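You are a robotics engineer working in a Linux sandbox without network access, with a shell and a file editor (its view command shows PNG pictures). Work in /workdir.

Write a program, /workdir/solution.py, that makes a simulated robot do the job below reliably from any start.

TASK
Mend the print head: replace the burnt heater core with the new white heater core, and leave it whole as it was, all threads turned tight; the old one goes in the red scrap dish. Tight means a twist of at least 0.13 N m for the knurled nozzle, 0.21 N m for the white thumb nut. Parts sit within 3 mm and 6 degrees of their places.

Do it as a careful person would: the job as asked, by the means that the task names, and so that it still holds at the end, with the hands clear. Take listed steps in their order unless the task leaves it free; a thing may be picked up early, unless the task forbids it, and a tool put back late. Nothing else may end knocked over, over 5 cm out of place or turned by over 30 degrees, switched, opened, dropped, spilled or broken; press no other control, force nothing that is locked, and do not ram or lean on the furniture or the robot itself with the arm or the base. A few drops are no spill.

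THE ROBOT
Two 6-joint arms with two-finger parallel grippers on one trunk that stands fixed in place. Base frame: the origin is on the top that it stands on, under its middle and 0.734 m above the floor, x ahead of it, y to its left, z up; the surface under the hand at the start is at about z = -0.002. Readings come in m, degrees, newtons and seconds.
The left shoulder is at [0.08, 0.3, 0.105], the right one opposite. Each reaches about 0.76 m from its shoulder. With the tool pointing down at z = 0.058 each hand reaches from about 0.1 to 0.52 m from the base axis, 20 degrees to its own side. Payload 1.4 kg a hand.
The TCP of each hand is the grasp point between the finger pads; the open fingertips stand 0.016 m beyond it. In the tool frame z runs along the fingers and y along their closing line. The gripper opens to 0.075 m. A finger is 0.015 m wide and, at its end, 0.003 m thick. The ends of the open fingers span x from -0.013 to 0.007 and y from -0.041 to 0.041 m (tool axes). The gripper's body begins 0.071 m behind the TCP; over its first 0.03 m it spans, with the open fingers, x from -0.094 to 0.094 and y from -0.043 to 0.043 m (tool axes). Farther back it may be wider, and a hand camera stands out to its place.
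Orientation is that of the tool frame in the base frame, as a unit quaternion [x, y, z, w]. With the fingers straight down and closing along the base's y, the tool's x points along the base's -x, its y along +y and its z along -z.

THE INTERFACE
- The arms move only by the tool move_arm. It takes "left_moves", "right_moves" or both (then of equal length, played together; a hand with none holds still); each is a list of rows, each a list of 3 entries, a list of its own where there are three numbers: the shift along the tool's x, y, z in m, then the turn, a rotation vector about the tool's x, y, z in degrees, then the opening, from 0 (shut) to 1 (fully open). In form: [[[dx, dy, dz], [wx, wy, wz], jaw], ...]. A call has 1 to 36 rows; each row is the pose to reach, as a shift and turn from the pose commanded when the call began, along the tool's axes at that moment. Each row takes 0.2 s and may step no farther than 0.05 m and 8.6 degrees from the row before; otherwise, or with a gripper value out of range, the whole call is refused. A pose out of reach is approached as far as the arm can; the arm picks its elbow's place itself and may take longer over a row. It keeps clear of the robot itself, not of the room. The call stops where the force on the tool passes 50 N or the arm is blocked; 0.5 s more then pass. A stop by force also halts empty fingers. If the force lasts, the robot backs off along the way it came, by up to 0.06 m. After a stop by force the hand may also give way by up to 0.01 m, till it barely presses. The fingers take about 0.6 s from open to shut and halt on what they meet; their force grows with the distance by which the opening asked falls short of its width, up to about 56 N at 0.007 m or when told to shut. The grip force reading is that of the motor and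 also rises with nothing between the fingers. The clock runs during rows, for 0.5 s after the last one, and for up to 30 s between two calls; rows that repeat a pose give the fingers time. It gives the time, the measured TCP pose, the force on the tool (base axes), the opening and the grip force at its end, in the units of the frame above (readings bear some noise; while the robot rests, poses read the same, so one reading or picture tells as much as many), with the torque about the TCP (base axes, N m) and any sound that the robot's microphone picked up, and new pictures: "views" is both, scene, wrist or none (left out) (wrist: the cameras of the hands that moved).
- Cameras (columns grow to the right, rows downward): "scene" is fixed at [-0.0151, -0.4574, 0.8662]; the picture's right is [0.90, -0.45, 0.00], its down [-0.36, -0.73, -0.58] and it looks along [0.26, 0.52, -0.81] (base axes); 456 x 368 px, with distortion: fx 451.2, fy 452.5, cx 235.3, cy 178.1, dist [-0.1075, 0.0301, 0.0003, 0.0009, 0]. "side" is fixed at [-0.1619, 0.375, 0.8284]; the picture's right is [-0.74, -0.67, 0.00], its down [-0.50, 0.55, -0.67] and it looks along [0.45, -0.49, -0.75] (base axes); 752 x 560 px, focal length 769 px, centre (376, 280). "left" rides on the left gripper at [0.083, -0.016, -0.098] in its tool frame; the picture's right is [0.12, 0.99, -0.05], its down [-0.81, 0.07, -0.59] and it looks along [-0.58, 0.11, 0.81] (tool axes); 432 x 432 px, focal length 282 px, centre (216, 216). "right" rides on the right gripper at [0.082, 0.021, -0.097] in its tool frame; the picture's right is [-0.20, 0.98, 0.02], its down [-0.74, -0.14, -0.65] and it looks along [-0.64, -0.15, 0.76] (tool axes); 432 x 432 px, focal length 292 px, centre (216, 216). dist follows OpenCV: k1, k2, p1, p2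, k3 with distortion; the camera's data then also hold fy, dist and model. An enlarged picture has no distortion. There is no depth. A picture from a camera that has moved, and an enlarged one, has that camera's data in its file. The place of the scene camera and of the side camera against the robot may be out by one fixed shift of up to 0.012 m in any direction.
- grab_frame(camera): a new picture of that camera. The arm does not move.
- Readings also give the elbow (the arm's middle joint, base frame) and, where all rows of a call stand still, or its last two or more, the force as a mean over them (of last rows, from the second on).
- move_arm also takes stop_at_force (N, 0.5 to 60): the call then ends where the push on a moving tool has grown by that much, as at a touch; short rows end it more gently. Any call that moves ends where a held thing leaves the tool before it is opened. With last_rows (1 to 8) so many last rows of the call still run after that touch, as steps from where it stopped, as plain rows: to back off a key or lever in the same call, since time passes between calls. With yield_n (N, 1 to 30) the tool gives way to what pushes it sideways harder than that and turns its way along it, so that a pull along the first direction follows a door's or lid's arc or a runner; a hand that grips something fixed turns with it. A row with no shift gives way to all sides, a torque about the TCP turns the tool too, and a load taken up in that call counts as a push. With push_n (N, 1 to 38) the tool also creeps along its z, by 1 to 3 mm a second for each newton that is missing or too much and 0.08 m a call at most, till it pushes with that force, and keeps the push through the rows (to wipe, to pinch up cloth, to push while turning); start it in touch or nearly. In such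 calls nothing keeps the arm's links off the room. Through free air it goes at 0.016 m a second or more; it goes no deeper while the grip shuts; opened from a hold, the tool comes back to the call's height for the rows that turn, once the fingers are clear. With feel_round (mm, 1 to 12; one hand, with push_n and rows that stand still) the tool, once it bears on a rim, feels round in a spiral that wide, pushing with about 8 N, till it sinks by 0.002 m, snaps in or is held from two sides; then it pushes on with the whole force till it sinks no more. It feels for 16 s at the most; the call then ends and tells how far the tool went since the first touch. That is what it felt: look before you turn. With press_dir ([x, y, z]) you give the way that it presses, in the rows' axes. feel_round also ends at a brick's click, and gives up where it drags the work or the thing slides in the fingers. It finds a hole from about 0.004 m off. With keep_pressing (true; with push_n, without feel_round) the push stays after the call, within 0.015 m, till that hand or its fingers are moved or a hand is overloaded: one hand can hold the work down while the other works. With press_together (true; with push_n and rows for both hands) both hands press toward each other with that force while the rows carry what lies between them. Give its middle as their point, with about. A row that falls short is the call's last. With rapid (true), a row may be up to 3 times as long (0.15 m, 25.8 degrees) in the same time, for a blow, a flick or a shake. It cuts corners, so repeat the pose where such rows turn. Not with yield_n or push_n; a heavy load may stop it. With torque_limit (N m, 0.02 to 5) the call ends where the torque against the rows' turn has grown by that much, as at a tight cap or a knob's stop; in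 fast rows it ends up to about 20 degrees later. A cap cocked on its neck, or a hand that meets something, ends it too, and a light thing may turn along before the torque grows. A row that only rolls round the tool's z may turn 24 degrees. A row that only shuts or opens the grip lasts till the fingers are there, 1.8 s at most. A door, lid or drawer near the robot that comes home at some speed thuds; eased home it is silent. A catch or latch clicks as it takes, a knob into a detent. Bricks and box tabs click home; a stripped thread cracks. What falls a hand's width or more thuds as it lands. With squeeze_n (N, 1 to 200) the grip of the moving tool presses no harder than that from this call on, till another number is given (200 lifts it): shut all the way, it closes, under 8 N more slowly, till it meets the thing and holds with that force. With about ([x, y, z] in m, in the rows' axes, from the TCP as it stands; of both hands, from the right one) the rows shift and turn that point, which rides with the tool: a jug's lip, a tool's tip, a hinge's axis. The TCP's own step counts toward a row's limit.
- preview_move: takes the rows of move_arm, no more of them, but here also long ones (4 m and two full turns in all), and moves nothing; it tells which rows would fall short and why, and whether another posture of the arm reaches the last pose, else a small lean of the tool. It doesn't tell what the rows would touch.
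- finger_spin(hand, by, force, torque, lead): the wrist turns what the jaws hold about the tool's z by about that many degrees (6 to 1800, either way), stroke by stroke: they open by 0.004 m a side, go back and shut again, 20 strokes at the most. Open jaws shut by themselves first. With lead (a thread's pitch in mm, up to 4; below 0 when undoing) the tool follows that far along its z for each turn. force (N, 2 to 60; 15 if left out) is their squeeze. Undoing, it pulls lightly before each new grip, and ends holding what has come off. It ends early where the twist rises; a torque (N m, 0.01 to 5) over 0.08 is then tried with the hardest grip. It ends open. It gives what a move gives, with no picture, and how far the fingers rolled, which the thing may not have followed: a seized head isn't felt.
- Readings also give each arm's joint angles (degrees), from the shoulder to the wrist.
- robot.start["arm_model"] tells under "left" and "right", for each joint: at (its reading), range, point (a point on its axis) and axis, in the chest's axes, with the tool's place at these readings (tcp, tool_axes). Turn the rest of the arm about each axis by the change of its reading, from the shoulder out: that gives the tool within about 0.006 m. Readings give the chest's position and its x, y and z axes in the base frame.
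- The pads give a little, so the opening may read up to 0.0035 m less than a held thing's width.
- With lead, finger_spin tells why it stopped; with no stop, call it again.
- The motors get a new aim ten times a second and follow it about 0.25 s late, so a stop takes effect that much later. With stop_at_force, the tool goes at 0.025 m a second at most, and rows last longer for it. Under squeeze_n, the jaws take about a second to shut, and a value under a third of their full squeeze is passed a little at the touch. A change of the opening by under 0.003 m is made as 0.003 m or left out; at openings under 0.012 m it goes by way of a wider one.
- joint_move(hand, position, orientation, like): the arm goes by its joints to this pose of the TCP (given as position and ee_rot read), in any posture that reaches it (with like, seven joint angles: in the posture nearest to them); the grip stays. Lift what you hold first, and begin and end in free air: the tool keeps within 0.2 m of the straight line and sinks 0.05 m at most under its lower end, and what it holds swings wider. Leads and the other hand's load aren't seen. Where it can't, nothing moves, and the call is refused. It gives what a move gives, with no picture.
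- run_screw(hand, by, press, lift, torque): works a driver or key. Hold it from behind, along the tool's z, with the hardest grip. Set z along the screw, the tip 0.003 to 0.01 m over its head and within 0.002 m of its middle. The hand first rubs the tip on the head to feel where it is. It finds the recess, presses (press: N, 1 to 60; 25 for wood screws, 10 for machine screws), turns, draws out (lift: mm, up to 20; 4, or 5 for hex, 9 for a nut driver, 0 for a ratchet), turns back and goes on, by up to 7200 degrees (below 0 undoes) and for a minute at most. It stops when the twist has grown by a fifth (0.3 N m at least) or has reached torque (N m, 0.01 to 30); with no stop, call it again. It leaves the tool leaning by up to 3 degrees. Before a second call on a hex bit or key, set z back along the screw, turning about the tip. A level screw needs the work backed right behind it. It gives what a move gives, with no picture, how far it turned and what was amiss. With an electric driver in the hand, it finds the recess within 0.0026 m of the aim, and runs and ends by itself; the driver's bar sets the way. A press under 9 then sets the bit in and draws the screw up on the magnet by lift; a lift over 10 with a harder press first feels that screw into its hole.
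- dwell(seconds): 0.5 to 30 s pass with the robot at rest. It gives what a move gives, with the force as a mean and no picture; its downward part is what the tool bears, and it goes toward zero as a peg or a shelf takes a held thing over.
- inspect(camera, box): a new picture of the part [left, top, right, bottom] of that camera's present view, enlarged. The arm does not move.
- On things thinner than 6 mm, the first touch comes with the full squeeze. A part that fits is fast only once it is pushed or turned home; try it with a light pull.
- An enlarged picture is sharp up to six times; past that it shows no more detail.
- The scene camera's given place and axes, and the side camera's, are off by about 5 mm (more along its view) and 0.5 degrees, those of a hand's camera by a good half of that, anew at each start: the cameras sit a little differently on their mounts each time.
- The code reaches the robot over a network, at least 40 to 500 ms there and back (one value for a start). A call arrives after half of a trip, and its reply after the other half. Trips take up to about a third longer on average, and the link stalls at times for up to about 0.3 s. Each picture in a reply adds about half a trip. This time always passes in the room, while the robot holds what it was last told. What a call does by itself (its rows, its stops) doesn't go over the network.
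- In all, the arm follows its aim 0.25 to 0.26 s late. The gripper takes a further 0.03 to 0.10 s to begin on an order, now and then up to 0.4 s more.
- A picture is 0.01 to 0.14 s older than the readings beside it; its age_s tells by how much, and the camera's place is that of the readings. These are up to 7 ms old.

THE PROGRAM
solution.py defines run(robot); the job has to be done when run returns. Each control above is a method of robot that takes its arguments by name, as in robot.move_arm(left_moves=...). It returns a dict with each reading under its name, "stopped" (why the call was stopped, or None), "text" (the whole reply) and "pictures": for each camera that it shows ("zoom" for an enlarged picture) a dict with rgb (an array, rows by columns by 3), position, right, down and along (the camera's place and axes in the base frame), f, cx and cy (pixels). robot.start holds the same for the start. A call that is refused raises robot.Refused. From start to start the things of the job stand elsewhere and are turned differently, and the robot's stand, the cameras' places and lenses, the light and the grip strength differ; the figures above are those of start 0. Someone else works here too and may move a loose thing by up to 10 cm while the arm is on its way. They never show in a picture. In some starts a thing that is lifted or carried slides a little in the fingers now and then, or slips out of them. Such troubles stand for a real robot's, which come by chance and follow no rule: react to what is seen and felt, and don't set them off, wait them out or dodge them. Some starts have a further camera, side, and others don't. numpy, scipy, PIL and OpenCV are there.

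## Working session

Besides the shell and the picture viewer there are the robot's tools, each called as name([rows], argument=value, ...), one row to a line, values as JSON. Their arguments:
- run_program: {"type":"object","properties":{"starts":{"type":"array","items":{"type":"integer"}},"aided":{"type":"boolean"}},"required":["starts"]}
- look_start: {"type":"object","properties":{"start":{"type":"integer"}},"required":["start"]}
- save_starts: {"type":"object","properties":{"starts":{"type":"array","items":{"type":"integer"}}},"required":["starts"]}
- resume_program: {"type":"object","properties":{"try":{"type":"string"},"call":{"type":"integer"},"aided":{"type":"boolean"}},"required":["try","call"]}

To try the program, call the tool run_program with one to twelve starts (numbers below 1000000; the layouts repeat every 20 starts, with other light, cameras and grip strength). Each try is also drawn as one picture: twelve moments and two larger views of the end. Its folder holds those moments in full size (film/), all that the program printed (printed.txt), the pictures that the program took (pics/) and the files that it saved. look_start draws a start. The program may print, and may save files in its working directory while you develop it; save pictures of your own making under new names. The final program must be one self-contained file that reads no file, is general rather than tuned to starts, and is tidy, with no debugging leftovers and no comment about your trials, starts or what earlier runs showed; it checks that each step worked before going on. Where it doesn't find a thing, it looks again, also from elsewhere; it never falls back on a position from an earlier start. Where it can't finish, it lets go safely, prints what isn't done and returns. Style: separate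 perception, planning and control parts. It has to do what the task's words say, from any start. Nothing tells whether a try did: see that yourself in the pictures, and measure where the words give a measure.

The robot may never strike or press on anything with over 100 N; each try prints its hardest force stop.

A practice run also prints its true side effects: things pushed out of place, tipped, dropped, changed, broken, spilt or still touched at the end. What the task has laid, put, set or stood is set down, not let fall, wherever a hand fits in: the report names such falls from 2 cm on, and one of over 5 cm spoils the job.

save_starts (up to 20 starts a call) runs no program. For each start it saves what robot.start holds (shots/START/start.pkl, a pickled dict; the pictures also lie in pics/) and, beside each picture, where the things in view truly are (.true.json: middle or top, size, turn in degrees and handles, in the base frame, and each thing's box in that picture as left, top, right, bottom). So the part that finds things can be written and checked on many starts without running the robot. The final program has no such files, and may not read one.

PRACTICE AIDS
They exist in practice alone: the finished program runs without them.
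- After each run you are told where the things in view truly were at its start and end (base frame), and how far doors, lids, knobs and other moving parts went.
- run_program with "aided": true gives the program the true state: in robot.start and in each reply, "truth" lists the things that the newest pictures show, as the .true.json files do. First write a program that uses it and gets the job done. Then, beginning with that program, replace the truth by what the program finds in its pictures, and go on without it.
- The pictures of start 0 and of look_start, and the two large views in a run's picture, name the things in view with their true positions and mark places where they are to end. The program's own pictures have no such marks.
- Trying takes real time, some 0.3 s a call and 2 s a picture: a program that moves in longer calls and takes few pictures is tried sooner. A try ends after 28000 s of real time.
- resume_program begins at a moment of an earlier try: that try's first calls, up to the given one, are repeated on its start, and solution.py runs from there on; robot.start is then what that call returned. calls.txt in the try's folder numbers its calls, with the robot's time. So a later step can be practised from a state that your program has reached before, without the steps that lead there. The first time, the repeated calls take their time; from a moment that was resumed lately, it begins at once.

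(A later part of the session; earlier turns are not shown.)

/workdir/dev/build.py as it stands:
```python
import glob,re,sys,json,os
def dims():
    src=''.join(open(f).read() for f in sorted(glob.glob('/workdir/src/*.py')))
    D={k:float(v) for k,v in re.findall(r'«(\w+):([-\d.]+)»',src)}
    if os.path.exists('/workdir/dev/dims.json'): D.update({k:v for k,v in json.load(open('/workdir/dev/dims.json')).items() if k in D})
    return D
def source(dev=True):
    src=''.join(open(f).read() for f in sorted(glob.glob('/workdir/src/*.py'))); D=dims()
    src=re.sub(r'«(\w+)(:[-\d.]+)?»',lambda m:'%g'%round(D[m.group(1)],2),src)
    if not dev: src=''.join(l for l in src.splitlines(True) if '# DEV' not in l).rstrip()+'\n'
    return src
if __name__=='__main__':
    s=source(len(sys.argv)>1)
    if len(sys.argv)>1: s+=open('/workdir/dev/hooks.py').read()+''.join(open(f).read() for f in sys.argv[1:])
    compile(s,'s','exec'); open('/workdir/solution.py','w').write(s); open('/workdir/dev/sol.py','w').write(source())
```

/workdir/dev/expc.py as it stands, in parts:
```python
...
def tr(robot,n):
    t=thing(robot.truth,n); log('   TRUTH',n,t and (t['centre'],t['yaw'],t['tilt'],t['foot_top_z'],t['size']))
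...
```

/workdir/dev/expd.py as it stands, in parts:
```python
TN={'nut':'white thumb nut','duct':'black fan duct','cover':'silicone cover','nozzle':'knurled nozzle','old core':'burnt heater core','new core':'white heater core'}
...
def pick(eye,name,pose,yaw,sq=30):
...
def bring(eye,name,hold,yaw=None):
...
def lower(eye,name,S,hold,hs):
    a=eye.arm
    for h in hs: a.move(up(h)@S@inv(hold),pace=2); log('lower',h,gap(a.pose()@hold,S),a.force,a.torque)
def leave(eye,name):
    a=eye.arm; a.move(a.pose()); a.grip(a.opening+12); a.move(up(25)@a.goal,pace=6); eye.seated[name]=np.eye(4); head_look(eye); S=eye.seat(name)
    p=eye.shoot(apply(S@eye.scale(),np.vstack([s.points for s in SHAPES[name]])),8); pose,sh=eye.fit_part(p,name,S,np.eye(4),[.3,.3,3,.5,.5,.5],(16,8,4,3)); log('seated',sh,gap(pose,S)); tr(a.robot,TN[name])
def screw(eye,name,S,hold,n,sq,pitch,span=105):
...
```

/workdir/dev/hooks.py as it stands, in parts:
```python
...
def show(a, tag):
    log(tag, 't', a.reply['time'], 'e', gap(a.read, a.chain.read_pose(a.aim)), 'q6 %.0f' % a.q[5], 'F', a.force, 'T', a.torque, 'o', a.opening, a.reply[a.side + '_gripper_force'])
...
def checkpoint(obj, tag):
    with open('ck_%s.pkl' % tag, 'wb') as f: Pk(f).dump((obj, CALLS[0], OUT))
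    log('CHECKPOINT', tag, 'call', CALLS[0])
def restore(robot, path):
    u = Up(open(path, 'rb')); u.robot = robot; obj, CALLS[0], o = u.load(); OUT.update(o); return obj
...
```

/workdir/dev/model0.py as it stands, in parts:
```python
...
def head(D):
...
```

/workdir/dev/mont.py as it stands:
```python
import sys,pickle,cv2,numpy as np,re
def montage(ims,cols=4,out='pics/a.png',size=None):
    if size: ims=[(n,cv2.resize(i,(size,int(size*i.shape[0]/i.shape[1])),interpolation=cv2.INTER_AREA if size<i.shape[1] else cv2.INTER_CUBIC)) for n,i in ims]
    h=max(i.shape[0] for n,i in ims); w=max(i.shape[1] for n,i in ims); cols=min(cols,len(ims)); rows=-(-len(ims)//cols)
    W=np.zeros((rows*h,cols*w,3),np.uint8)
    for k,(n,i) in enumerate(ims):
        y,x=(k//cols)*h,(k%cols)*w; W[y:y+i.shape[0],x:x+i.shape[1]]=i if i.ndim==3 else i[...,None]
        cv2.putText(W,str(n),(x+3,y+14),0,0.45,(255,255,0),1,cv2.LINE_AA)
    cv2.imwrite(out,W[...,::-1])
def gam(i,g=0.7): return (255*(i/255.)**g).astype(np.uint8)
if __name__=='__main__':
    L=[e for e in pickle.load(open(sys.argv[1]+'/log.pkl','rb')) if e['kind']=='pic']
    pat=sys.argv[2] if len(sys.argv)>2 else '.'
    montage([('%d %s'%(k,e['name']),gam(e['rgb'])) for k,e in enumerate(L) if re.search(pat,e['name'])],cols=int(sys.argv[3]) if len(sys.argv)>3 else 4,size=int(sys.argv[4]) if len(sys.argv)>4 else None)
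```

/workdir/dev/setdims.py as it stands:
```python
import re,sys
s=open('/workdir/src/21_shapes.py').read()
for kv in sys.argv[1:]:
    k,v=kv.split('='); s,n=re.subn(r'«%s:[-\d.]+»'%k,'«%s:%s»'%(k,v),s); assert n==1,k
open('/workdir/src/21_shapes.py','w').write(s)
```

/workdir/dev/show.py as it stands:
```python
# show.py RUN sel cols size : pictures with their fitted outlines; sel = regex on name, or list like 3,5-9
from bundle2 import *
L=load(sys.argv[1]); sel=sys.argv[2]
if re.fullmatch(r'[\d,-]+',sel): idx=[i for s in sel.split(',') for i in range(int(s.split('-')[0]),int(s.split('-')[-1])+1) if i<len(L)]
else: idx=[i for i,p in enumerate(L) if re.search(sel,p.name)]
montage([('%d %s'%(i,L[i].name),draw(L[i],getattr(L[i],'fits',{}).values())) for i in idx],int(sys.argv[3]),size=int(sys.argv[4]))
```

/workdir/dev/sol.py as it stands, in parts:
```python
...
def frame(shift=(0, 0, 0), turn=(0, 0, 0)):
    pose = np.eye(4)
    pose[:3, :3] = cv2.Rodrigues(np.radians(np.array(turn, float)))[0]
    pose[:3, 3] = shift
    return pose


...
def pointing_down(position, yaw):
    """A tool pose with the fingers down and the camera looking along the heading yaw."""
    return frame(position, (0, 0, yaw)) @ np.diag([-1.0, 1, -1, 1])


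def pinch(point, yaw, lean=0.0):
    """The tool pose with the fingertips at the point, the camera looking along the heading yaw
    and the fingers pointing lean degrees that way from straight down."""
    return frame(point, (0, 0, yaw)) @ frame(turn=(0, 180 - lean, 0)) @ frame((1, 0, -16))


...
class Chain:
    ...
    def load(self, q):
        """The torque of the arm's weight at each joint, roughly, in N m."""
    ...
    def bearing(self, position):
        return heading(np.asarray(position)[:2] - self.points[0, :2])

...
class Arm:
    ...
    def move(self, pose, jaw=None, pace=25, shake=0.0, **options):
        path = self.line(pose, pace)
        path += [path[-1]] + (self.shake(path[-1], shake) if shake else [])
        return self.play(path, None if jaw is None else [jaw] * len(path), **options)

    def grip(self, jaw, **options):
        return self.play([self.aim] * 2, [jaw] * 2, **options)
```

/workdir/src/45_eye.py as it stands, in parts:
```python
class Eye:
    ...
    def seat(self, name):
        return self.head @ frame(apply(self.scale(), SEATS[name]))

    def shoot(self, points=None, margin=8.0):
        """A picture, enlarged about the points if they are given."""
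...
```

```bash
cd /workdir && cat runs/017_start0/log.txt | grep -v -E 'look|back' | sed -e 's/, \[0.0[0-9]*, 0.0[0-9]*, 0.0[0-9]*\])//' -e 's/ t [0-9.]* e/ e/' | cut -c1-150
```

```text
[316 p0] {'name': 'white heater core', 'centre': [0.201, 0.134, 0.004], 'size': [0.02, 0.02, 0.012], 'yaw': 162.0, 'tilt': 0, 'foot_top_z': [-0.002, 0
[320 p1] spot 0.88
[320 p1] fit new core 1.00 [192.15 141.38  -3.55] rel [-14.83   4.89  34.49]
[322 p2] fit new core 0.81 [190.29 139.55  -1.26] rel [ 1.05  3.68 17.85]
[324 p3] fit new core 0.69 [190.47 139.01  -0.96] rel [0.58 0.74 0.52]
[326 p4] fit new core 0.65 [190.6  139.06  -0.64] rel [-0.05 -0.18  0.52]
[327 p4] grip e [ 0.57 -0.06  3.4   0.26  0.05  0.06] q6 -26 F [-0.29 -1.57 -0.13] T [-0.03  0.02  0.  ] o 19.20 26.30
[329 p5] inhand 0.52 [-0.17  0.24  0.12  0.04 -4.86  0.  ]
[329 p5]    TRUTH white heater core ([0.201, 0.133, 0.029], 162.0, 0, [0.023, 0.034]
[334 p7] inhand 0.83 [ 0.87  0.07  0.24 -0.1   3.74 -0.  ]
[334 p7]    TRUTH white heater core ([0.291, -0.016, 0.104], 114.0, 3, [0.098, 0.111]
[334 p7] hover err [-0.53 -0.01  0.88 -1.92  1.16  0.3 ]
[336 p8] hover err [ 0.13 -0.66  0.11  0.06 -0.04  0.07]
[338 p9] hover err [-0.09 -0.12  1.4   0.15 -0.2   0.24]
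[338 p9] CHECKPOINT core call 338
[339 p9] lower 18 [-0.39 -0.02 18.61 -0.   -0.15  0.24] [-0.4  0.1 -1.1] [-0.06  0.05  0.02]
[340 p9] lower 15 [-0.19 -0.61 15.88 -0.2   0.    0.24] [1.5 0.1 0.4] [-0.03  0.   -0.04]
[341 p9] lower 12 [-0.24 -0.64 12.93 -0.05 -0.05  0.08] [ 0.2  0.9 -0.2] [-0.01  0.   -0.02]
[342 p9] lower 8 [-0.14 -0.89  7.96 -0.21  0.    0.08] [1.3 0.5 1.2] [-0.01  0.01 -0.01]
[343 p9] lower 0 [-0.35 -0.86  0.75 -0.21  0.    0.08] [0.6 0.4 1.5] [0.04 0.   0.02]
[344 p9] lower -5 [-0.4  -0.79  0.3   0.19 -0.29  0.09] [0.5 0.2 3. ] [ 0.02 -0.01  0.01]
[349 p11] seated 1.00 [-0.12 -0.18  0.13  0.19 -0.29  0.  ]
[349 p11]    TRUTH white heater core ([0.291, -0.017, 0.081], 114.0, 0, [0.075, 0.087]
[353 p12] spot 1.00
[353 p12] fit nozzle 1.00 [ 312.03 -219.2    -5.8 ] rel [ 0.34  0.55 31.89]
[355 p13] fit nozzle 1.00 [ 311.22 -218.93   -5.05] rel [ 1.38  1.33 19.47]
[357 p14] fit nozzle 1.00 [ 310.55 -218.46   -4.47] rel [-0.22  0.86  0.02]
[358 p14] grip e [ 0.   -0.19  0.72 -0.08 -0.08  0.14] q6 -4 F [-0.23 -0.13 -0.25] T [ 0.03 -0.03  0.05] o 14.80 16.70
[360 p15] inhand 0.83 [ 0.12  0.13  0.1   0.    0.39 -0.  ]
[360 p15]    TRUTH knurled nozzle ([0.326, -0.221, 0.029], 18.0, 0, [0.021, 0.037]
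[365 p17] inhand 0.80 [-0.08  0.05  0.04  0.    0.68  0.  ]
[365 p17]    TRUTH knurled nozzle ([0.291, -0.018, 0.106], 155.0, 1, [0.098, 0.114]
[365 p17] hover err [ 0.06 -0.61  0.54 -0.27 -0.28 -0.11]
[367 p18] hover err [-1.52 -0.27  1.02 -0.05  0.15  0.2 ]
[369 p19] hover err [-0.08 -0.97  0.74 -0.11  0.04 -0.04]
[371 p20] hover err [-0.08 -0.22  0.8   0.05  0.14  0.08]
[371 p20] CHECKPOINT nozzle call 371
[372 p20] lower 4 [-0.14  0.04  6.1   0.05  0.13  0.08] [0.  0.2 0.4] [ 0.01 -0.02 -0.02]
[373 p20] lower -2 [ 0.    0.01  3.69  0.22 -0.13  0.08] [0.  1.7 1.9] [-0.15  0.08 -0.03]
[374 p20] turned e [-0.28  0.2   3.59  0.24 -0.06  0.34] q6 96 F [1.8 3.1 2.9] T [-0.06 -0.09  0.1 ] o 14.80 16.50
[377 p22]    height 0.92 [0.01 0.   2.38]
[377 p22]    TRUTH knurled nozzle ([0.291, -0.017, 0.098], -54.0, 0, [0.09, 0.106]
[379 p22] turned e [-0.78  0.75  3.74  0.14 -0.3   0.54] q6 96 F [-1.4 -2.4  0.4] T [-0.06 -0.07  0.04] o 15.20 11.20
[382 p24]    height 0.92 [0.01 0.   1.82]
[382 p24]    TRUTH knurled nozzle ([0.291, -0.017, 0.097], 98.0, 0, [0.089, 0.105]
[384 p24] turned e [-0.09  0.39 -0.9  -0.19  0.09  0.19] q6 96 F [-2.6 -0.1 -0.2] T [-0.04 -0.12  0.08] o 14.80 13.40
[387 p26]    height 0.82 [-0.   -0.01  1.24]
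[387 p26]    TRUTH knurled nozzle ([0.291, -0.017, 0.097], -112.0, 0, [0.089, 0.104]
[389 p26] turned e [ 0.2   0.2   0.67 -0.25 -0.03  0.58] q6 96 F [-1.1 -0.5  0.1] T [ 0.08 -0.11  0.01] o 14.80 14.10
[392 p28]    height 0.91 [-0.   -0.01  0.61]
[392 p28]    TRUTH knurled nozzle ([0.291, -0.017, 0.096], 39.0, 0, [0.088, 0.104]
[394 p28] turned e [ 0.75 -0.52 -0.44 -0.21  0.01  0.13] q6 96 F [2.1 4.5 1.7] T [-0.03  0.03 -0.02] o 14.80 14.10
[397 p30]    height 0.90 [-0.01 -0.03  0.13]
[397 p30]    TRUTH knurled nozzle ([0.291, -0.017, 0.095], -170.0, 0, [0.088, 0.103]
[399 p30] turned e [ 0.31 -0.29 -0.29 -0.41 -0.16  0.42] q6 96 F [-0.6 -1.3  0.2] T [ 0.06 -0.1   0.09] o 15.20 12.00
[402 p32]    height 0.86 [ 0.   -0.   -0.43]
[402 p32]    TRUTH knurled nozzle ([0.291, -0.017, 0.095], -19.0, 0, [0.087, 0.103]
[402 p32] CHECKPOINT down call 402
[404 p32] sq20 1 e [-0.07 -0.12  0.39  0.03 -0.04  0.25] q6 -99 F [-0.6 -0.3  0.1] T [-0.07 -0.03  0.04] o 15.20 16.70
[405 p32] sq20 1 e [ 0.11 -0.31  0.34 -0.12 -0.06  0.54] q6 -98 F [-0.5 -0.7 -0.3] T [0.   0.   0.03] o 15.20 16.20
[406 p32] sq20 1 e [-0.1  -0.2   0.3  -0.03 -0.1   0.26] q6 -97 F [ 0.6 -1.7  0.2] T [-0.04  0.08  0.02] o 15.20 16.60
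[407 p32] sq20 1 e [ 0.18 -0.48  0.25 -0.04 -0.03  0.54] q6 -96 F [-0.5 -0.4  0.1] T [-0.14  0.03 -0.01] o 15.20 16.40
[408 p32] sq20 2 e [ 0.05 -0.35  0.36 -0.07  0.02  0.32] q6 -94 F [ 0.2 -1.5 -1. ] T [-0.01 -0.01  0.05] o 15.20 16.60
[409 p32] sq20 2 e [-0.08 -0.32  0.28  0.01  0.04  0.57] q6 -92 F [-0.6 -0.5  0. ] T [-0.08  0.01 -0.02] o 15.20 16.60
[410 p32] sq20 2 e [-0.11 -0.58  0.39 -0.04 -0.01  0.31] q6 -90 F [ 0.  -1.2  0.4] T [-0.07 -0.04  0.05] o 15.20 17.10
[411 p32] sq20 5 e [-0.29 -0.67  0.37  0.07 -0.12  0.41] q6 -85 F [-0.3 -1.1  0.3] T [ 0.05 -0.1   0.04] o 15.20 16.60
[412 p32] sq20 10 e [-0.35 -0.22  0.13 -0.07 -0.36  0.64] q6 -75 F [-3.2 -4.3  1. ] T [-0.02  0.    0.09] o 15.20 16.70
[413 p33]    TRUTH knurled nozzle ([0.291, -0.017, 0.095], -43.0, 0, [0.087, 0.103]
[415 p33] sq30 1 e [ 0.13 -0.29  0.29 -0.16 -0.23  0.66] q6 -75 F [1.8 2.1 0.4] T [0.07 0.02 0.  ] o 14.80 27.80
[416 p33] sq30 1 e [ 0.21 -0.66  0.44 -0.3  -0.21  0.68] q6 -74 F [2.2 1.9 1. ] T [-0.04  0.02  0.05] o 14.80 27.40
[417 p33] sq30 1 e [-0.11 -0.43  0.4  -0.29 -0.15  1.06] q6 -73 F [1.4 0.9 1. ] T [-0.01  0.04  0.09] o 14.80 27.20
[418 p33] sq30 1 e [ 0.18 -0.8   0.36 -0.26 -0.33  1.14] q6 -72 F [ 0.  -0.6  0.3] T [-0.06  0.15  0.13] o 14.80 27.50
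[419 p33] sq30 2 e [ 0.34 -1.04  0.17 -0.42 -0.08  1.14] q6 -70 F [ 0.4 -2.7  0.5] T [0.03 0.   0.11] o 14.80 27.90
[420 p33] sq30 2 e [ 0.51 -1.17  0.07 -0.39 -0.19  1.6 ] q6 -69 F [-0.9 -1.9  0. ] T [-0.06  0.09  0.1 ] o 14.80 27.70
[421 p33] sq30 2 e [ 0.17 -0.91  0.08 -0.39 -0.39  1.59] q6 -67 F [ 0.8 -1.5 -0.4] T [-0.13  0.17  0.18] o 14.80 27.20
[422 p33] sq30 5 e [ 0.69 -1.33  0.05 -0.52 -0.25  1.41] q6 -62 F [0.2 0.2 0. ] T [0.01 0.   0.11] o 14.80 27.40
[423 p33] sq30 10 e [ 0.02 -0.56 -0.05 -0.33 -0.38  1.83] q6 -53 F [-0.5 -1.2 -0.6] T [-0.02  0.08  0.16] o 14.80 27.20
[424 p34]    TRUTH knurled nozzle ([0.291, -0.017, 0.095], -54.0, 0, [0.087, 0.103]
[426 p34] sq45 1 e [ 0.1  -0.32 -0.1  -0.43 -0.51  1.93] q6 -52 F [ 0.8 -0.3  0.1] T [-0.1   0.18  0.21] o 14.80 56.20
[427 p34] sq45 1 e [ 0.19 -0.38 -0.06 -0.44 -0.7   2.26] q6 -51 F [ 0.7 -0.8 -0.2] T [-0.1   0.13  0.27] o 14.80 55.90
[428 p34] sq45 1 e [ 0.07 -0.34 -0.11 -0.41 -0.63  2.28] q6 -50 F [ 0.2 -2.3  0.2] T [-0.11  0.25  0.23] o 14.80 55.20
[429 p34] sq45 1 e [ 0.06 -0.4  -0.06 -0.3  -0.47  2.46] q6 -50 F [-0.8 -0.5  0.1] T [-0.15  0.18  0.18] o 14.80 56.20
[430 p34] sq45 2 e [ 0.22 -0.52 -0.27 -0.86 -0.41  2.31] q6 -48 F [-1.1 -2.2  0.7] T [-0.15  0.23  0.22] o 14.80 55.90
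[431 p34] sq45 2 e [ 0.09 -0.34 -0.38 -0.85 -0.37  2.68] q6 -46 F [-3.9 -6.8 -0.8] T [ 0.2  -0.16  0.43] o 14.80 56.10
[432 p34] sq45 2 e [ 0.06 -0.36 -0.19 -0.92 -0.41  2.87] q6 -45 F [-1.6 -2.6 -0.9] T [-0.12  0.11  0.26] o 14.80 55.90
[433 p34] sq45 5 e [ 0.09 -0.46 -0.29 -0.83 -0.42  3.4 ] q6 -40 F [-1.2 -3.6  0.3] T [-0.05  0.43  0.5 ] o 14.80 55.80
[434 p34] sq45 10 e [ 0.07 -0.34 -0.11 -0.72 -0.21  4.  ] q6 -32 F [-0.1 -1.8  0.3] T [-0.25  0.3   0.46] o 14.80 56.00
[435 p35]    TRUTH knurled nozzle ([0.291, -0.017, 0.095], -75.0, 0, [0.087, 0.103]
[437 p35] sq200 1 e [ 0.06 -0.5  -0.08 -0.9  -0.38  3.69] q6 -31 F [ 0.  -0.5  0. ] T [-0.21  0.31  0.43] o 14.80 56.30
[438 p35] sq200 1 e [ 0.14 -0.56 -0.15 -1.01 -0.31  3.79] q6 -30 F [ 0.8 -1.1 -0.7] T [-0.25  0.31  0.4 ] o 14.80 56.20
[439 p35] sq200 1 e [ 0.13 -0.32  0.09 -0.81 -0.43  4.06] q6 -29 F [2.1 2.6 3. ] T [-0.17  0.33  0.49] o 14.80 55.80
[440 p35] sq200 1 e [ 0.12 -0.38 -0.18 -0.84 -0.45  4.25] q6 -29 F [ 0.1 -0.4  1.8] T [-0.12  0.31  0.53] o 14.80 55.60
[441 p35] sq200 2 e [ 0.2  -0.4  -0.12 -0.98 -0.41  4.71] q6 -27 F [1.4 0.6 3. ] T [-0.12  0.32  0.52] o 14.80 55.80
[442 p35] sq200 2 e [ 0.08 -0.41 -0.06 -0.88 -0.46  4.68] q6 -25 F [2.1 1.  3.4] T [-0.1   0.34  0.6 ] o 14.80 56.30
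[443 p35] sq200 2 e [ 0.06 -0.43 -0.11 -1.01 -0.41  4.89] q6 -24 F [1.8 0.8 1.3] T [-0.24  0.34  0.57] o 14.80 56.50
[444 p35] sq200 5 e [ 0.42 -0.43 -0.08 -0.65 -0.4   4.92] q6 -19 F [ 0.5 -0.8  1. ] T [-0.22  0.32  0.63] o 14.80 56.50
[445 p35] sq200 10 e [ 0.25 -1.05 -0.28 -0.81 -0.36  5.27] q6 -11 F [-2.3 -6.   0. ] T [0.13 0.25 0.82] o 14.80 56.40
[446 p36]    TRUTH knurled nozzle ([0.291, -0.017, 0.095], -92.0, 0, [0.087, 0.103]
[446 p36] real s 271.98 cpu 3.37
```

```bash
cd /workdir
python3 dev/setdims.py seat_nozzle=87.7
cat > dev/maps.py <<'EOF'
import json,glob,numpy as np,cv2,sys
from mont import montage
ims=[]
for n in map(int,sys.argv[1:]):
    T={}
    for f in glob.glob('/workdir/shots/%d/pics/*.true.json'%n):
        for t in json.load(open(f))['things']:
            if 'centre' in t: T[t['name'],tuple(t['centre'])]=t
    im=np.full((200,320,3),235,np.uint8); px=lambda p:(int(160-p[1]*200),int(170-p[0]*200))
    for (nm,_),t in sorted(T.items(),key=lambda k:-k[1]['size'][0]):
        a=np.radians(t['yaw']); R=np.array([[np.cos(a),np.sin(a)],[-np.sin(a),np.cos(a)]]); P=np.array([[1,1],[1,-1],[-1,-1],[-1,1]])*t['size'][:2]/2@R+t['centre'][:2]
        c=(255,0,0) if 'dish' in nm else (0,0,255) if nm in('silicone cover','black fan duct') else (255,0,255) if 'core' in nm else (90,90,90) if t['size'][2]>.1 else (0,170,0)
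        cv2.fillPoly(im,[np.array([px(p) for p in P])],c)
    for s in (.3,-.3): cv2.circle(im,px((.08,s)),3,(0,0,0),-1); cv2.circle(im,px((.08,s)),60,(180,180,180),1)
    cv2.circle(im,px((0,0)),8,(0,0,0),1); im[-1]=0; im[:,-1]=0; cv2.putText(im,str(n),(5,190),0,.6,(0,0,0),2); ims.append(('',im))
montage(ims,5)
EOF
python3 dev/maps.py $(seq 0 19) 33; cp pics/a.png pics/maps.png
python3 dev/show.py 017_start0 1-7,11 4 380
cat > dev/exp3.py <<'EOF'
def main(robot):
    eye,S,G=restore(robot,'/workdir/runs/017_start0/ck_down.pkl'); a=eye.arm; az=a.chain.bearing(eye.head[:3,3])
    a.grip(0,squeeze_n=40); a.move(pointing_down(G,az+55)); show(a,'tight'); leave(eye,'nozzle')
    hold=pick(eye,'cover',frame((250,-370,-4)),-20,40)
    S,hold=bring(eye,'cover',hold,az); checkpoint((eye,S,hold),'cover'); lower(eye,'cover',S,hold,(20,12,8,4,0,-4,-8,-12,-16,-20,-25,-30,-35,-40,0)); leave(eye,'cover')
    hold=pick(eye,'duct',frame((300,-300,-4),(0,0,180)),0,30)
    S,hold=bring(eye,'duct',hold); checkpoint((eye,S,hold),'duct'); lower(eye,'duct',S,hold,(22,18,14,10,6,2,-2,-6)); leave(eye,'duct')
    hold=pick(eye,'nut',frame((250,-230,-4)),20,20); az=a.chain.bearing(eye.seat('nut')[:3,3])
    S,hold=bring(eye,'nut',hold,az+105); checkpoint((eye,S,hold),'nut'); lower(eye,'nut',S,hold,(10,7,4,0))
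    G=screw(eye,'nut',S,hold,13,10,0.8); checkpoint((eye,S,G),'down')
    y=az+105; a.grip(0,squeeze_n=200)
    for d in [3]*16:
        y-=d; a.move(pointing_down(G,y)); show(a,'tight')
    eye.shoot(G-[0,0,12],20); tr(robot,TN['nut']); leave(eye,'nut'); a.move(pinch((300,-250,150),0))
EOF
python3 dev/build.py dev/expc.py dev/expd.py dev/exp3.py
```

```text
(no output)
```

View /workdir/pics/maps.png

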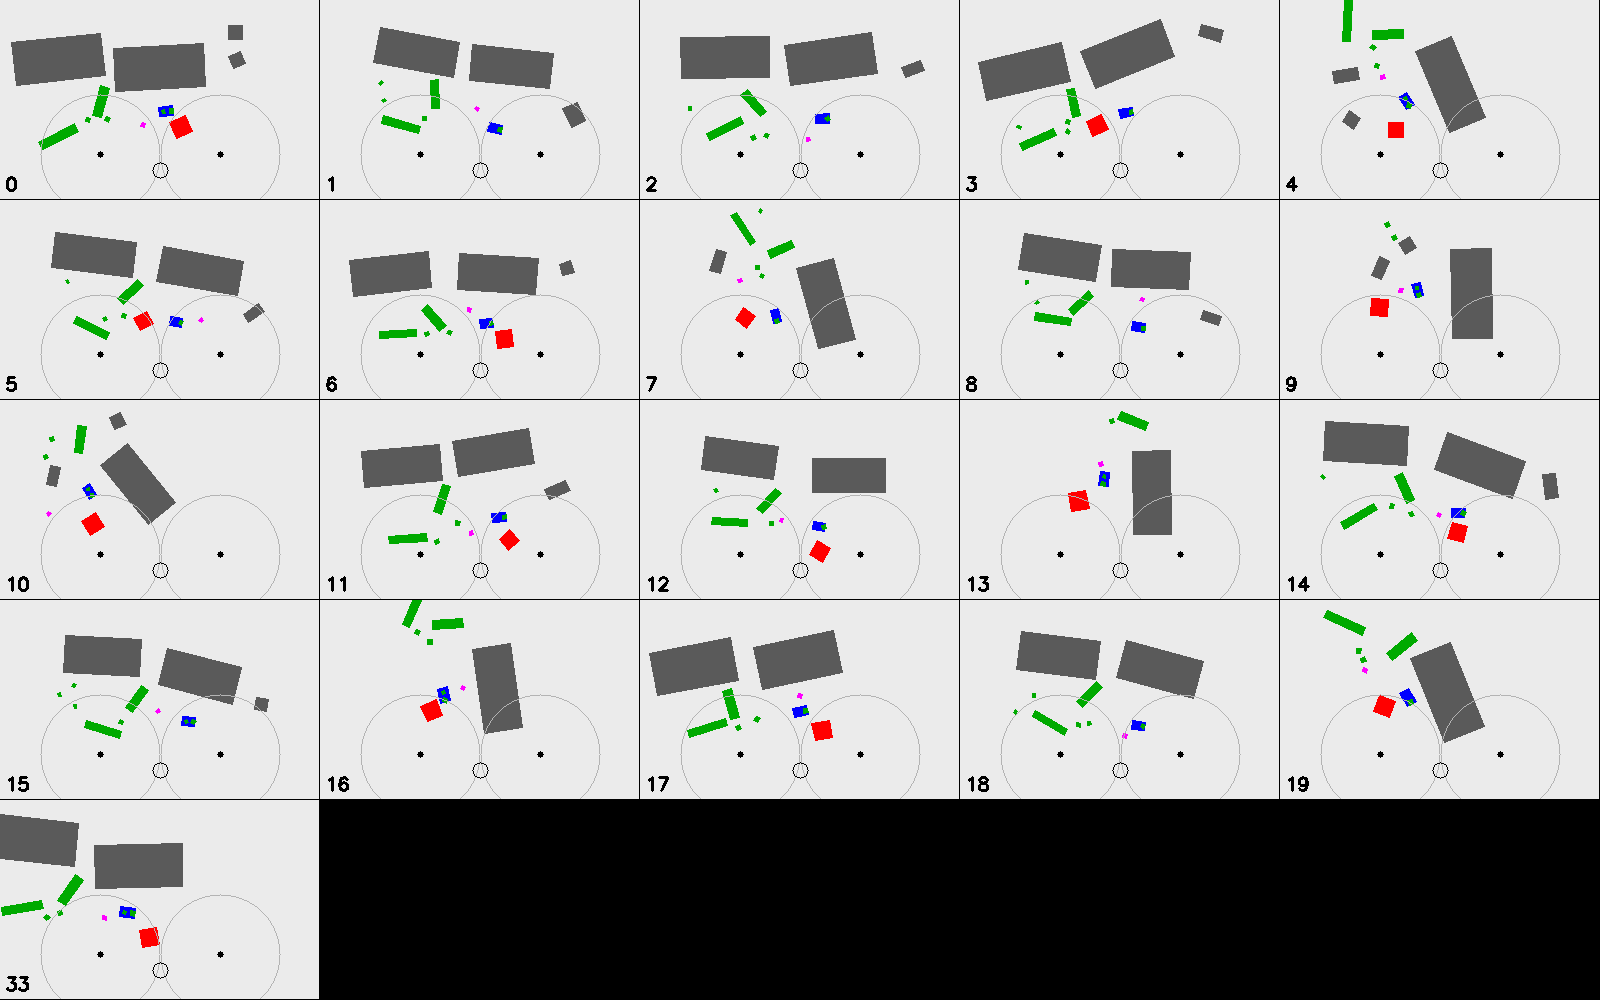

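View /workdir/pics/a.png

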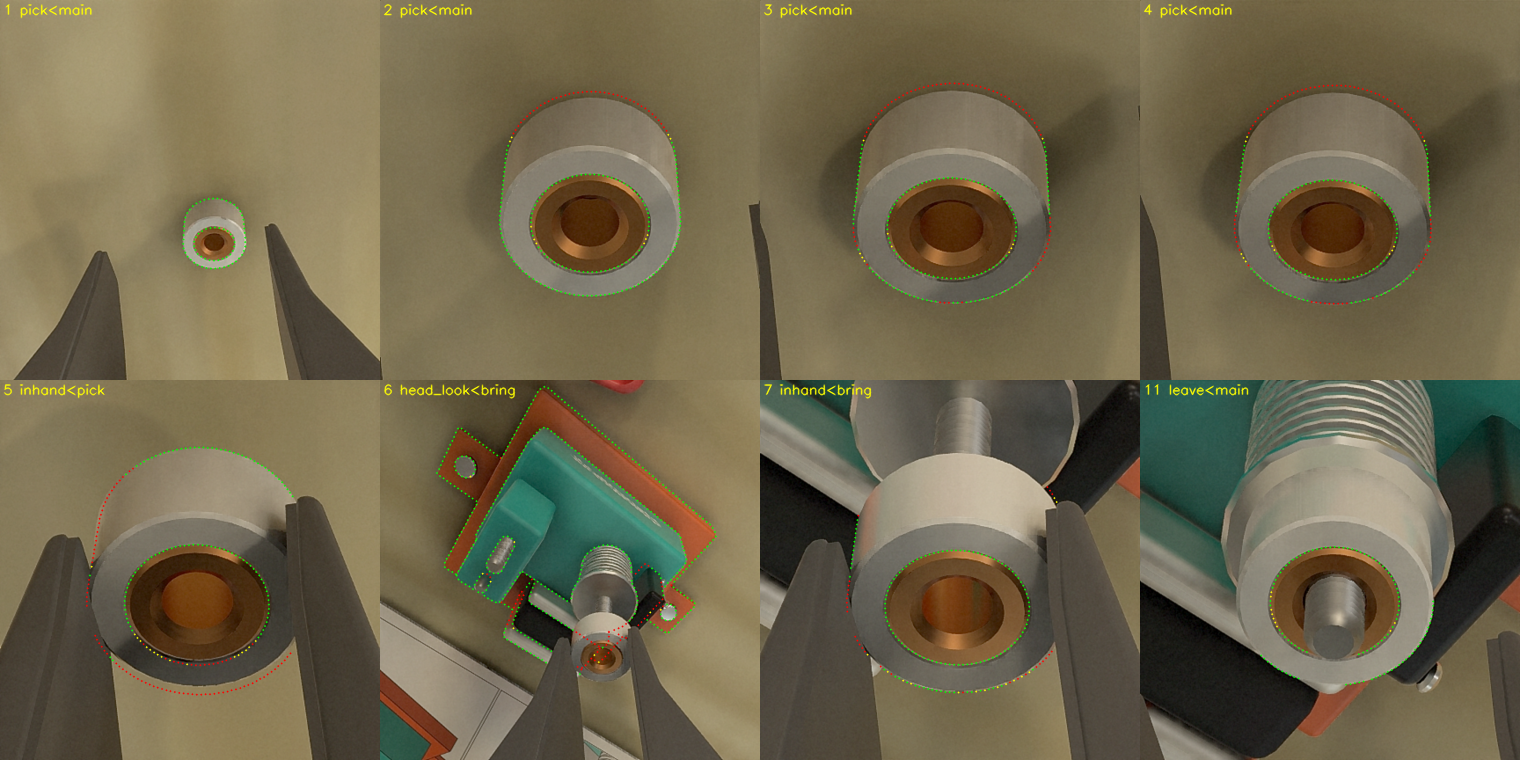

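resume_program(try="017_start0", call=402, aided=true)

```text
start 0: the program ran to its end; ended at 1178 s after 186 calls; force stops 0; side effects: none; picture: runs/018_start0/film.png
truly, at the start (base frame, m): white heater core middle [0.224, 0.083, 0.004], turned 162.0 degrees; black fan duct middle [0.293, -0.03, 0.085], turned -84.0 degrees; knurled nozzle middle [0.291, -0.017, 0.095], turned -168.0 degrees; silicone cover middle [0.291, -0.017, 0.088], turned -84.0 degrees; white thumb nut middle [0.295, -0.058, 0.097], turned 180.0 degrees; red scrap dish top [0.216, -0.106, 0.002], turned 23.0 degrees; fan bracket middle [0.341, 0.295, 0.007], turned -15.0 degrees; yellow thumb nut middle [0.251, 0.264, 0.004], turned -116.0 degrees; yellow thumb nut middle [0.25, 0.361, 0.004], turned -100.0 degrees; control board leaflet middle [0.554, 0.507, 0.141], turned -84.0 degrees; blue heat sink middle [0.203, 0.44, 0.011], turned -63.0 degrees; red scrap dish middle [0.216, -0.106, 0.01], turned 23.0 degrees; print head leaflet middle [0.513, 0.003, 0.141], turned -87.0 degrees; heat sink strip middle [0.166, 0.507, 0.001], turned -63.0 degrees; stepper driver middle [0.365, 0.614, 0.003], turned -84.0 degrees; stepper driver middle [0.311, 0.616, 0.003], turned -119.0 degrees
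truly, at the end (base frame, m): white heater core middle [0.291, -0.017, 0.081], turned 114.0 degrees; black fan duct middle [0.294, -0.03, 0.085], turned -85.0 degrees; knurled nozzle middle [0.291, -0.017, 0.095], turned -59.0 degrees; silicone cover middle [0.291, -0.017, 0.089], turned -81.0 degrees; white thumb nut middle [0.295, -0.058, 0.096], turned -174.0 degrees; burnt heater core middle [0.219, -0.109, 0.008], turned -81.0 degrees; red scrap dish top [0.216, -0.106, 0.002], turned 23.0 degrees; yellow thumb nut middle [0.25, 0.361, 0.004], turned -100.0 degrees; fan bracket middle [0.341, 0.295, 0.007], turned -15.0 degrees; yellow thumb nut middle [0.251, 0.264, 0.004], turned -116.0 degrees; blue heat sink middle [0.203, 0.44, 0.011], turned -63.0 degrees; red scrap dish middle [0.216, -0.106, 0.01], turned 23.0 degrees; blue heat sink middle [0.18, 0.485, 0.011], turned -63.0 degrees; heat sink strip middle [0.166, 0.507, 0.001], turned -63.0 degrees; blue heat sink middle [0.156, 0.531, 0.011], turned -63.0 degrees; control board leaflet middle [0.554, 0.507, 0.141], turned -84.0 degrees
```

```bash
cd /workdir && cat runs/018_start0/log.txt | grep -v -E 'look|back|spot|CHECK' | sed -e 's/, \[0.0[0-9]*, 0.0[0-9]*, 0.0[0-9]*\])//' -e 's/ t [0-9.]* e/ e/' -e 's/^\[[0-9]* p[0-9]*\]//' -e 's/   */ /g' | cut -c1-140
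```

```text
[404 p-1] tight e [ 0.72 -1.76 -0.25 -0.54 -0.08 1.42] q6 -53 F [-2.2 -4.3 0.9] T [-0.04 -0.05 0.29] o 14.40 32.20
 seated 0.94 [-0.1 -0.03 0. -0. -0.01 0.01]
 TRUTH knurled nozzle ([0.291, -0.017, 0.095], -59.0, 0, [0.087, 0.103]
 fit cover 1.00 [ 252.55 -373.56 -5.2 ] rel [-2.11 -2.68 33.64]
 fit cover 0.98 [ 252.16 -374.36 -4.97] rel [ 1.31 -1.5 19.83]
 fit cover 0.97 [ 251.84 -373.58 -4.79] rel [-0.38 0.46 -0.05]
 grip e [ 0.57 -0.01 0.67 0.12 -0.19 0.21] q6 -3 F [-0.26 0.07 -0.06] T [ 0.02 0.02 -0.01] o 13.70 33.80
 inhand 0.12 [-0.94 -0.01 -0.05 -0. 0.46 -0. ]
 TRUTH silicone cover ([0.27, -0.374, 0.034], -154.0, 1, [0.021, 0.046]
 inhand 0.11 [ 0.01 -0. -0.02 -0. 0.02 0. ]
 TRUTH silicone cover ([0.291, -0.018, 0.123], -81.0, 0, [0.11, 0.136]
 hover err [ 0.27 -0.78 1.51 0.03 -0.29 -0.1 ]
 hover err [ 0.02 -0.09 0.1 -0.07 -0.17 0.12]
 lower 20 [-0.48 0.3 21.14 -0.08 -0.17 0.12] [0.6 0.4 1.2] [ 0. 0. -0.08]
 lower 12 [-0.31 -0.51 11.94 -0.13 -0.07 -0.04] [ 1.1 -0.3 0.3] [-0.04 -0.01 -0.05]
 lower 8 [-0.06 -0.19 8.23 -0.13 -0.06 -0.04] [0.6 1.6 0.5] [-0.01 0. -0.02]
 lower 4 [-0.14 -0.39 4.02 -0.13 -0.06 -0.04] [3.3 3.5 1. ] [-0.01 -0.03 0.02]
 lower 0 [-0.07 -0.51 0.52 -0.23 -0.12 -0.04] [1.2 1.4 0.9] [ 0.02 -0.01 0.04]
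 lower -4 [ 0.13 -0.17 0.08 -0.08 -0.16 -0.04] [2.1 3.2 5. ] [ 0. 0.02 -0.04]
 lower -8 [-0.12 -0.43 -0.22 0.17 -0.42 0.02] [2. 2.5 6.9] [-0.08 0. -0.01]
 lower -12 [-0.26 -0.5 -0.4 0.72 -0.76 -0.08] [0.8 2.1 6.4] [-0.05 0.06 -0.02]
 lower -16 [-0.46 -0.47 -0.64 0.87 -0.81 0.02] [-0.6 -0.2 6.4] [-0.03 0.01 0.02]
 lower -20 [-0.24 -0.76 -0.87 0.92 -0.91 -0.08] [ 0.5 2. 10.6] [-0.07 0.08 -0.02]
 lower -25 [-0.18 -0.52 -1.37 1.16 -1.16 -0.07] [ 1.8 2.5 12.5] [-0.15 0.13 -0.06]
 lower -30 [-0.31 -0.29 -1.78 1.41 -1.41 0.08] [ 1.2 1.5 13.9] [-0.14 0.13 0. ]
 lower -35 [-0.18 -0.4 -2.08 1.76 -1.61 -0.07] [ 0.9 2.2 16.2] [-0.19 0.16 -0.02]
 lower -40 [-0.12 -0.31 -2.52 2.16 -1.91 -0.01] [ 0.3 1.7 18.2] [-0.19 0.18 -0.03]
 lower 0 [-0.24 -0.84 1.45 -0.03 -0.26 0.12] [-0.4 -1.3 -0.8] [ 0.01 0. -0.03]
 seated 0.96 [-0.03 0.04 0.55 0.44 -0.41 0.03]
 TRUTH silicone cover ([0.291, -0.017, 0.089], -81.0, 0, [0.076, 0.102]
 fit duct 0.88 [ 300.41 -300.4 -6.17] rel [ 1.37 -0.51 34.22]
 fit duct 0.59 [ 299.84 -300.34 -5.65] rel [ 1.89 -0.05 19.95]
 fit duct 0.64 [ 299.08 -299.78 -5.42] rel [0.77 0.14 0.58]
 grip e [-0.31 -0.02 0.71 0.34 -0.01 -0.01] q6 -2 F [-1.01 0.08 -0.16] T [-0.02 -0.01 0.02] o 45.90 26.20
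 inhand 0.80 [-0.3 0.07 0.23 0.1 -0.89 -0.56]
 TRUTH black fan duct ([0.304, -0.302, 0.027], -178.0, 0, [0.022, 0.032]
 inhand 0.87 [ 0.05 0.01 -0.04 0.06 0.14 0.13]
 TRUTH black fan duct ([0.294, -0.03, 0.116], -84.0, 1, [0.11, 0.121]
 hover err [ 0.71 -0.47 1.76 0.05 0.21 -0.09]
 hover err [ 0.09 -0.47 0.99 0.33 -0.04 -0.04]
 lower 22 [ 0.21 -0.02 23.76 0.32 -0.04 0.04] [-0.3 0.2 -0.3] [-0.05 0.04 -0.03]
 lower 18 [ 0.59 0.01 20.18 0.32 0.13 0.03] [0.1 0.8 0.9] [ 0.02 0.06 -0.01]
 lower 14 [-0.33 -1.48 14.77 -0. 0.27 0.03] [ 0.4 0.6 -0.2] [-0.02 0.02 -0.05]
 lower 10 [-0.15 -0.85 10.99 0.16 0.12 0.03] [-0.8 0.2 -0.9] [ 0.03 -0.02 -0.04]
 lower 6 [-0.18 -0.63 8.09 0.16 0.12 0.03] [-0.3 0.1 0. ] [ 0.02 -0.01 -0.03]
 lower 2 [ 0.03 -0.94 3.28 0.16 0.12 0.03] [ 1. 0.6 -0.2] [ 0. 0.01 -0.04]
 lower -2 [-0.3 -0.62 0.18 0.15 0.12 0.03] [1.3 0.2 1.6] [0.07 0.02 0.01]
 lower -6 [-0.08 -0.7 -0.09 0.32 -0.03 0.04] [1.1 1.4 3. ] [ 0.01 0.12 -0.03]
 seated 0.91 [ 0.18 -0.02 0.2 0.17 -0.26 -0.27]
 TRUTH black fan duct ([0.294, -0.03, 0.085], -84.0, 0, [0.08, 0.09]
 fit nut 0.96 [ 249.38 -230.54 -6.57] rel [ 2.63 -0.37 34.43]
 fit nut 0.75 [ 249.36 -229.82 -7.38] rel [ 1.34 -0.13 20.71]
 fit nut 0.68 [ 249.19 -229.63 -7.1 ] rel [0.75 0.38 0.63]
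 fit nut 0.69 [ 249.04 -229.36 -7.09] rel [1.11 0.35 0.63]
 grip e [ 1.25 0.38 0.43 0.2 0.12 -0.08] q6 -2 F [-0.22 -0.22 -0.09] T [ 0.02 -0.03 -0.05] o 21.10 16.70
 inhand 0.58 [-0.11 -0.15 0. -0.04 0.28 -0. ]
 TRUTH white thumb nut ([0.264, -0.233, 0.028], 122.0, 0, [0.022, 0.035]
 inhand 0.57 [-0.03 -0.02 0.07 -0.02 0.08 -0. ]
 TRUTH white thumb nut ([0.297, -0.058, 0.114], -105.0, 1, [0.107, 0.121]
 hover err [ 0.24 0.41 0.69 0.57 0.17 -0.19]
 lower 10 [ 0.92 0.18 11.92 0.16 -0.09 -0.06] [0.4 0.2 0.1] [-0.02 -0.02 0.02]
 lower 7 [ 0.17 -0.35 8.17 0.05 -0.07 -0.06] [ 0.2 -0.1 0.2] [-0.01 0.03 0.01]
 lower 4 [ 0.14 -0.29 6.47 0.05 -0.07 -0.06] [-0.7 -0.2 1.5] [-0.03 -0.02 -0.02]
 lower 0 [ 0.28 -0.37 6.29 0.07 0.04 -0.18] [1.6 1.4 3.8] [-0.07 0.03 -0.02]
 turned e [ 0.62 -1.79 0.59 -0.07 0.12 0.48] q6 95 F [ 2. 2.6 -0.4] T [ 0.15 -0.14 0.1 ] o 21.10 16.50
 height 0.29 [-0. -0. 4.02]
 TRUTH white thumb nut ([0.295, -0.058, 0.101], 47.0, 0, [0.095, 0.108]
 turned e [-0.99 -0.19 4.25 0.21 0.06 0.75] q6 95 F [1.3 1.1 1.9] T [-0.1 0. 0.08] o 21.10 6.80
 height 0.31 [-0. -0. 3.52]
 TRUTH white thumb nut ([0.295, -0.058, 0.101], -162.0, 0, [0.094, 0.107]
 turned e [-1.21 0.62 0.52 -0.08 0.34 0.33] q6 96 F [4.1 4.2 2.6] T [-0.15 0.1 0.06] o 21.10 11.70
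 height 0.31 [-0. -0. 2.99]
 TRUTH white thumb nut ([0.295, -0.058, 0.1], -11.0, 0, [0.094, 0.107]
 turned e [-0.45 -0.39 -0.27 -0.27 0.39 0.12] q6 96 F [2.8 2.8 1. ] T [-0.03 0. 0.07] o 21.50 7.20
 height 0.30 [-0. -0.01 2.72]
 TRUTH white thumb nut ([0.295, -0.058, 0.1], 139.0, 0, [0.094, 0.106]
 turned e [-0.88 0.23 0.57 0.14 0.15 0.38] q6 95 F [2.5 3. 1.8] T [-0.08 0.08 0.05] o 21.10 12.00
 height 0.26 [-0. -0. 2.3]
 TRUTH white thumb nut ([0.295, -0.058, 0.1], -69.0, 0, [0.093, 0.106]
 turned e [-0.95 0.46 -0.43 -0.56 0.41 0.46] q6 96 F [-1.8 -1.4 0.4] T [0. 0.01 0.08] o 21.50 7.10
 height 0.29 [-0. -0.01 1.88]
 TRUTH white thumb nut ([0.295, -0.058, 0.099], 80.0, 0, [0.093, 0.105]
 turned e [-0.01 -0.93 -0.01 -0.29 0.43 0.29] q6 95 F [3. 2. 1.6] T [-0.13 0.04 0.08] o 21.10 11.60
 height 0.29 [-0. -0. 1.37]
 TRUTH white thumb nut ([0.295, -0.058, 0.099], -129.0, 0, [0.092, 0.105]
 turned e [-0.16 -0.62 -0.23 -0.24 0.32 0.43] q6 95 F [-0.8 0.6 0.7] T [-0.01 -0.14 0.08] o 21.50 7.10
 height 0.29 [-0. -0.01 1.09]
 TRUTH white thumb nut ([0.295, -0.058, 0.098], 21.0, 0, [0.092, 0.105]
 turned e [-0.51 -0.11 0.8 -0.4 0.24 0.33] q6 96 F [1.8 1.9 1.7] T [-0.06 0.03 0.04] o 21.10 11.70
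 height 0.31 [-0. -0. 0.3]
 TRUTH white thumb nut ([0.295, -0.058, 0.098], 172.0, 0, [0.091, 0.104]
 turned e [-0.24 -0.34 0.09 -0.44 0.18 0.55] q6 95 F [ 0.5 1.5 -0.3] T [-0.02 -0.14 0.06] o 21.50 7.40
 height 0.31 [-0. -0.01 -0.01]
 TRUTH white thumb nut ([0.295, -0.058, 0.097], -38.0, 0, [0.091, 0.104]
 turned e [-0.89 0.17 -0.17 -0.51 0.1 0.6 ] q6 95 F [-1.1 -0.2 -0.2] T [-0.02 -0.13 0.06] o 21.10 11.60
 height 0.29 [-0. -0. -0.44]
 TRUTH white thumb nut ([0.295, -0.058, 0.097], 112.0, 0, [0.09, 0.103]
 turned e [-0.2 -0.21 0.15 -0.54 0.48 0.87] q6 95 F [0.7 0.7 0.3] T [-0.03 -0.07 0.11] o 21.50 7.80
 height 0.23 [ 0. 0. -0.95]
 TRUTH white thumb nut ([0.295, -0.058, 0.096], -97.0, 0, [0.09, 0.103]
 turned e [ 0.39 -2.36 0.88 -0.57 0.03 0.41] q6 95 F [4.1 3.4 1.8] T [-0.1 0. 0.08] o 21.50 6.90
 height 0.21 [-0. -0. -0.76]
 TRUTH white thumb nut ([0.295, -0.058, 0.096], -133.0, 0, [0.09, 0.103]
 tight e [-0.26 -0.7 2.3 -0.27 -0.18 1.39] q6 -98 F [-2.2 -4.1 0.2] T [ 0.34 -0.06 0.29] o 20.70 55.80
 tight e [ 0.2 -1.05 2.37 -0.18 -0.07 1.67] q6 -95 F [-0.6 -3.8 -0.6] T [ 0.31 -0.05 0.31] o 20.70 56.00
 tight e [ 0.16 -1.4 2.14 -0.33 0.02 1.47] q6 -92 F [-1.3 -5.9 0. ] T [ 0.32 -0.03 0.29] o 20.70 56.00
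 tight e [-0.19 -0.74 2.6 -0.08 -0.17 1.82] q6 -89 F [-1.1 -2.3 -1.3] T [ 0.58 -0.07 0.35] o 20.70 56.20
 tight e [ 0.37 -1.07 2.17 -0.18 0.02 1.81] q6 -86 F [-1.9 -3.8 0. ] T [-0.08 -0.05 0.27] o 20.70 56.60
 tight e [-0.08 -0.8 2.34 -0.26 -0.06 2.49] q6 -84 F [ 0.4 -2.8 -0.7] T [0.06 0.06 0.33] o 20.70 55.60
 tight e [-0.13 -0.92 2.3 -0.27 -0.28 2.54] q6 -81 F [-1. -2.8 0.2] T [ 0.17 -0.04 0.38] o 20.70 56.20
 tight e [ 0.13 -1.23 2.17 -0.57 0.01 2.71] q6 -78 F [-2. -2.7 0.1] T [ 0.24 -0.18 0.47] o 20.70 56.00
 tight e [-0.12 -1.14 2.44 -0.53 -0.09 2.83] q6 -75 F [3.2 0.8 1. ] T [0.3 0.25 0.48] o 20.70 56.30
 tight e [ 0.23 -1.95 2.2 -0.56 -0.06 3.53] q6 -73 F [ 1.2 -0.9 0.6] T [-0.16 0.28 0.48] o 20.70 55.90
 tight e [ 0.18 -1.95 2.06 -0.98 -0.05 3.44] q6 -70 F [ 0. -1.8 0. ] T [-0.08 0.32 0.43] o 20.70 56.40
 tight e [ 0.23 -2.05 2.02 -1.09 0.07 3.62] q6 -68 F [-1.3 -2.4 0.1] T [-0.01 0.18 0.48] o 20.70 55.90
 tight e [ 0.09 -1.94 2.07 -1.1 0.13 3.85] q6 -65 F [-2.8 -3.2 0.6] T [ 0.16 -0.53 0.65] o 20.70 55.90
 tight e [-0.16 -1.83 2.12 -1.25 0.15 4.07] q6 -62 F [-2.5 -2.5 -0.3] T [-0.07 -0.41 0.64] o 20.70 55.80
 tight e [-0.1 -1.81 2.17 -1.05 -0.1 4.91] q6 -60 F [ 0.2 -1. 1.2] T [0.05 0.44 0.64] o 20.70 55.50
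 tight e [-0.25 -1.79 2.22 -1.27 -0.15 4.76] q6 -57 F [ 1.4 -0.8 1.6] T [0.03 0.24 0.61] o 20.70 55.90
 TRUTH white thumb nut ([0.295, -0.058, 0.096], -174.0, 0, [0.09, 0.103]
 seated 0.69 [-0.04 0.03 -1.53 -0.06 -0.01 0. ]
 TRUTH white thumb nut ([0.295, -0.058, 0.096], -174.0, 0, [0.09, 0.103]
 real s 593.42 cpu 8.08
```

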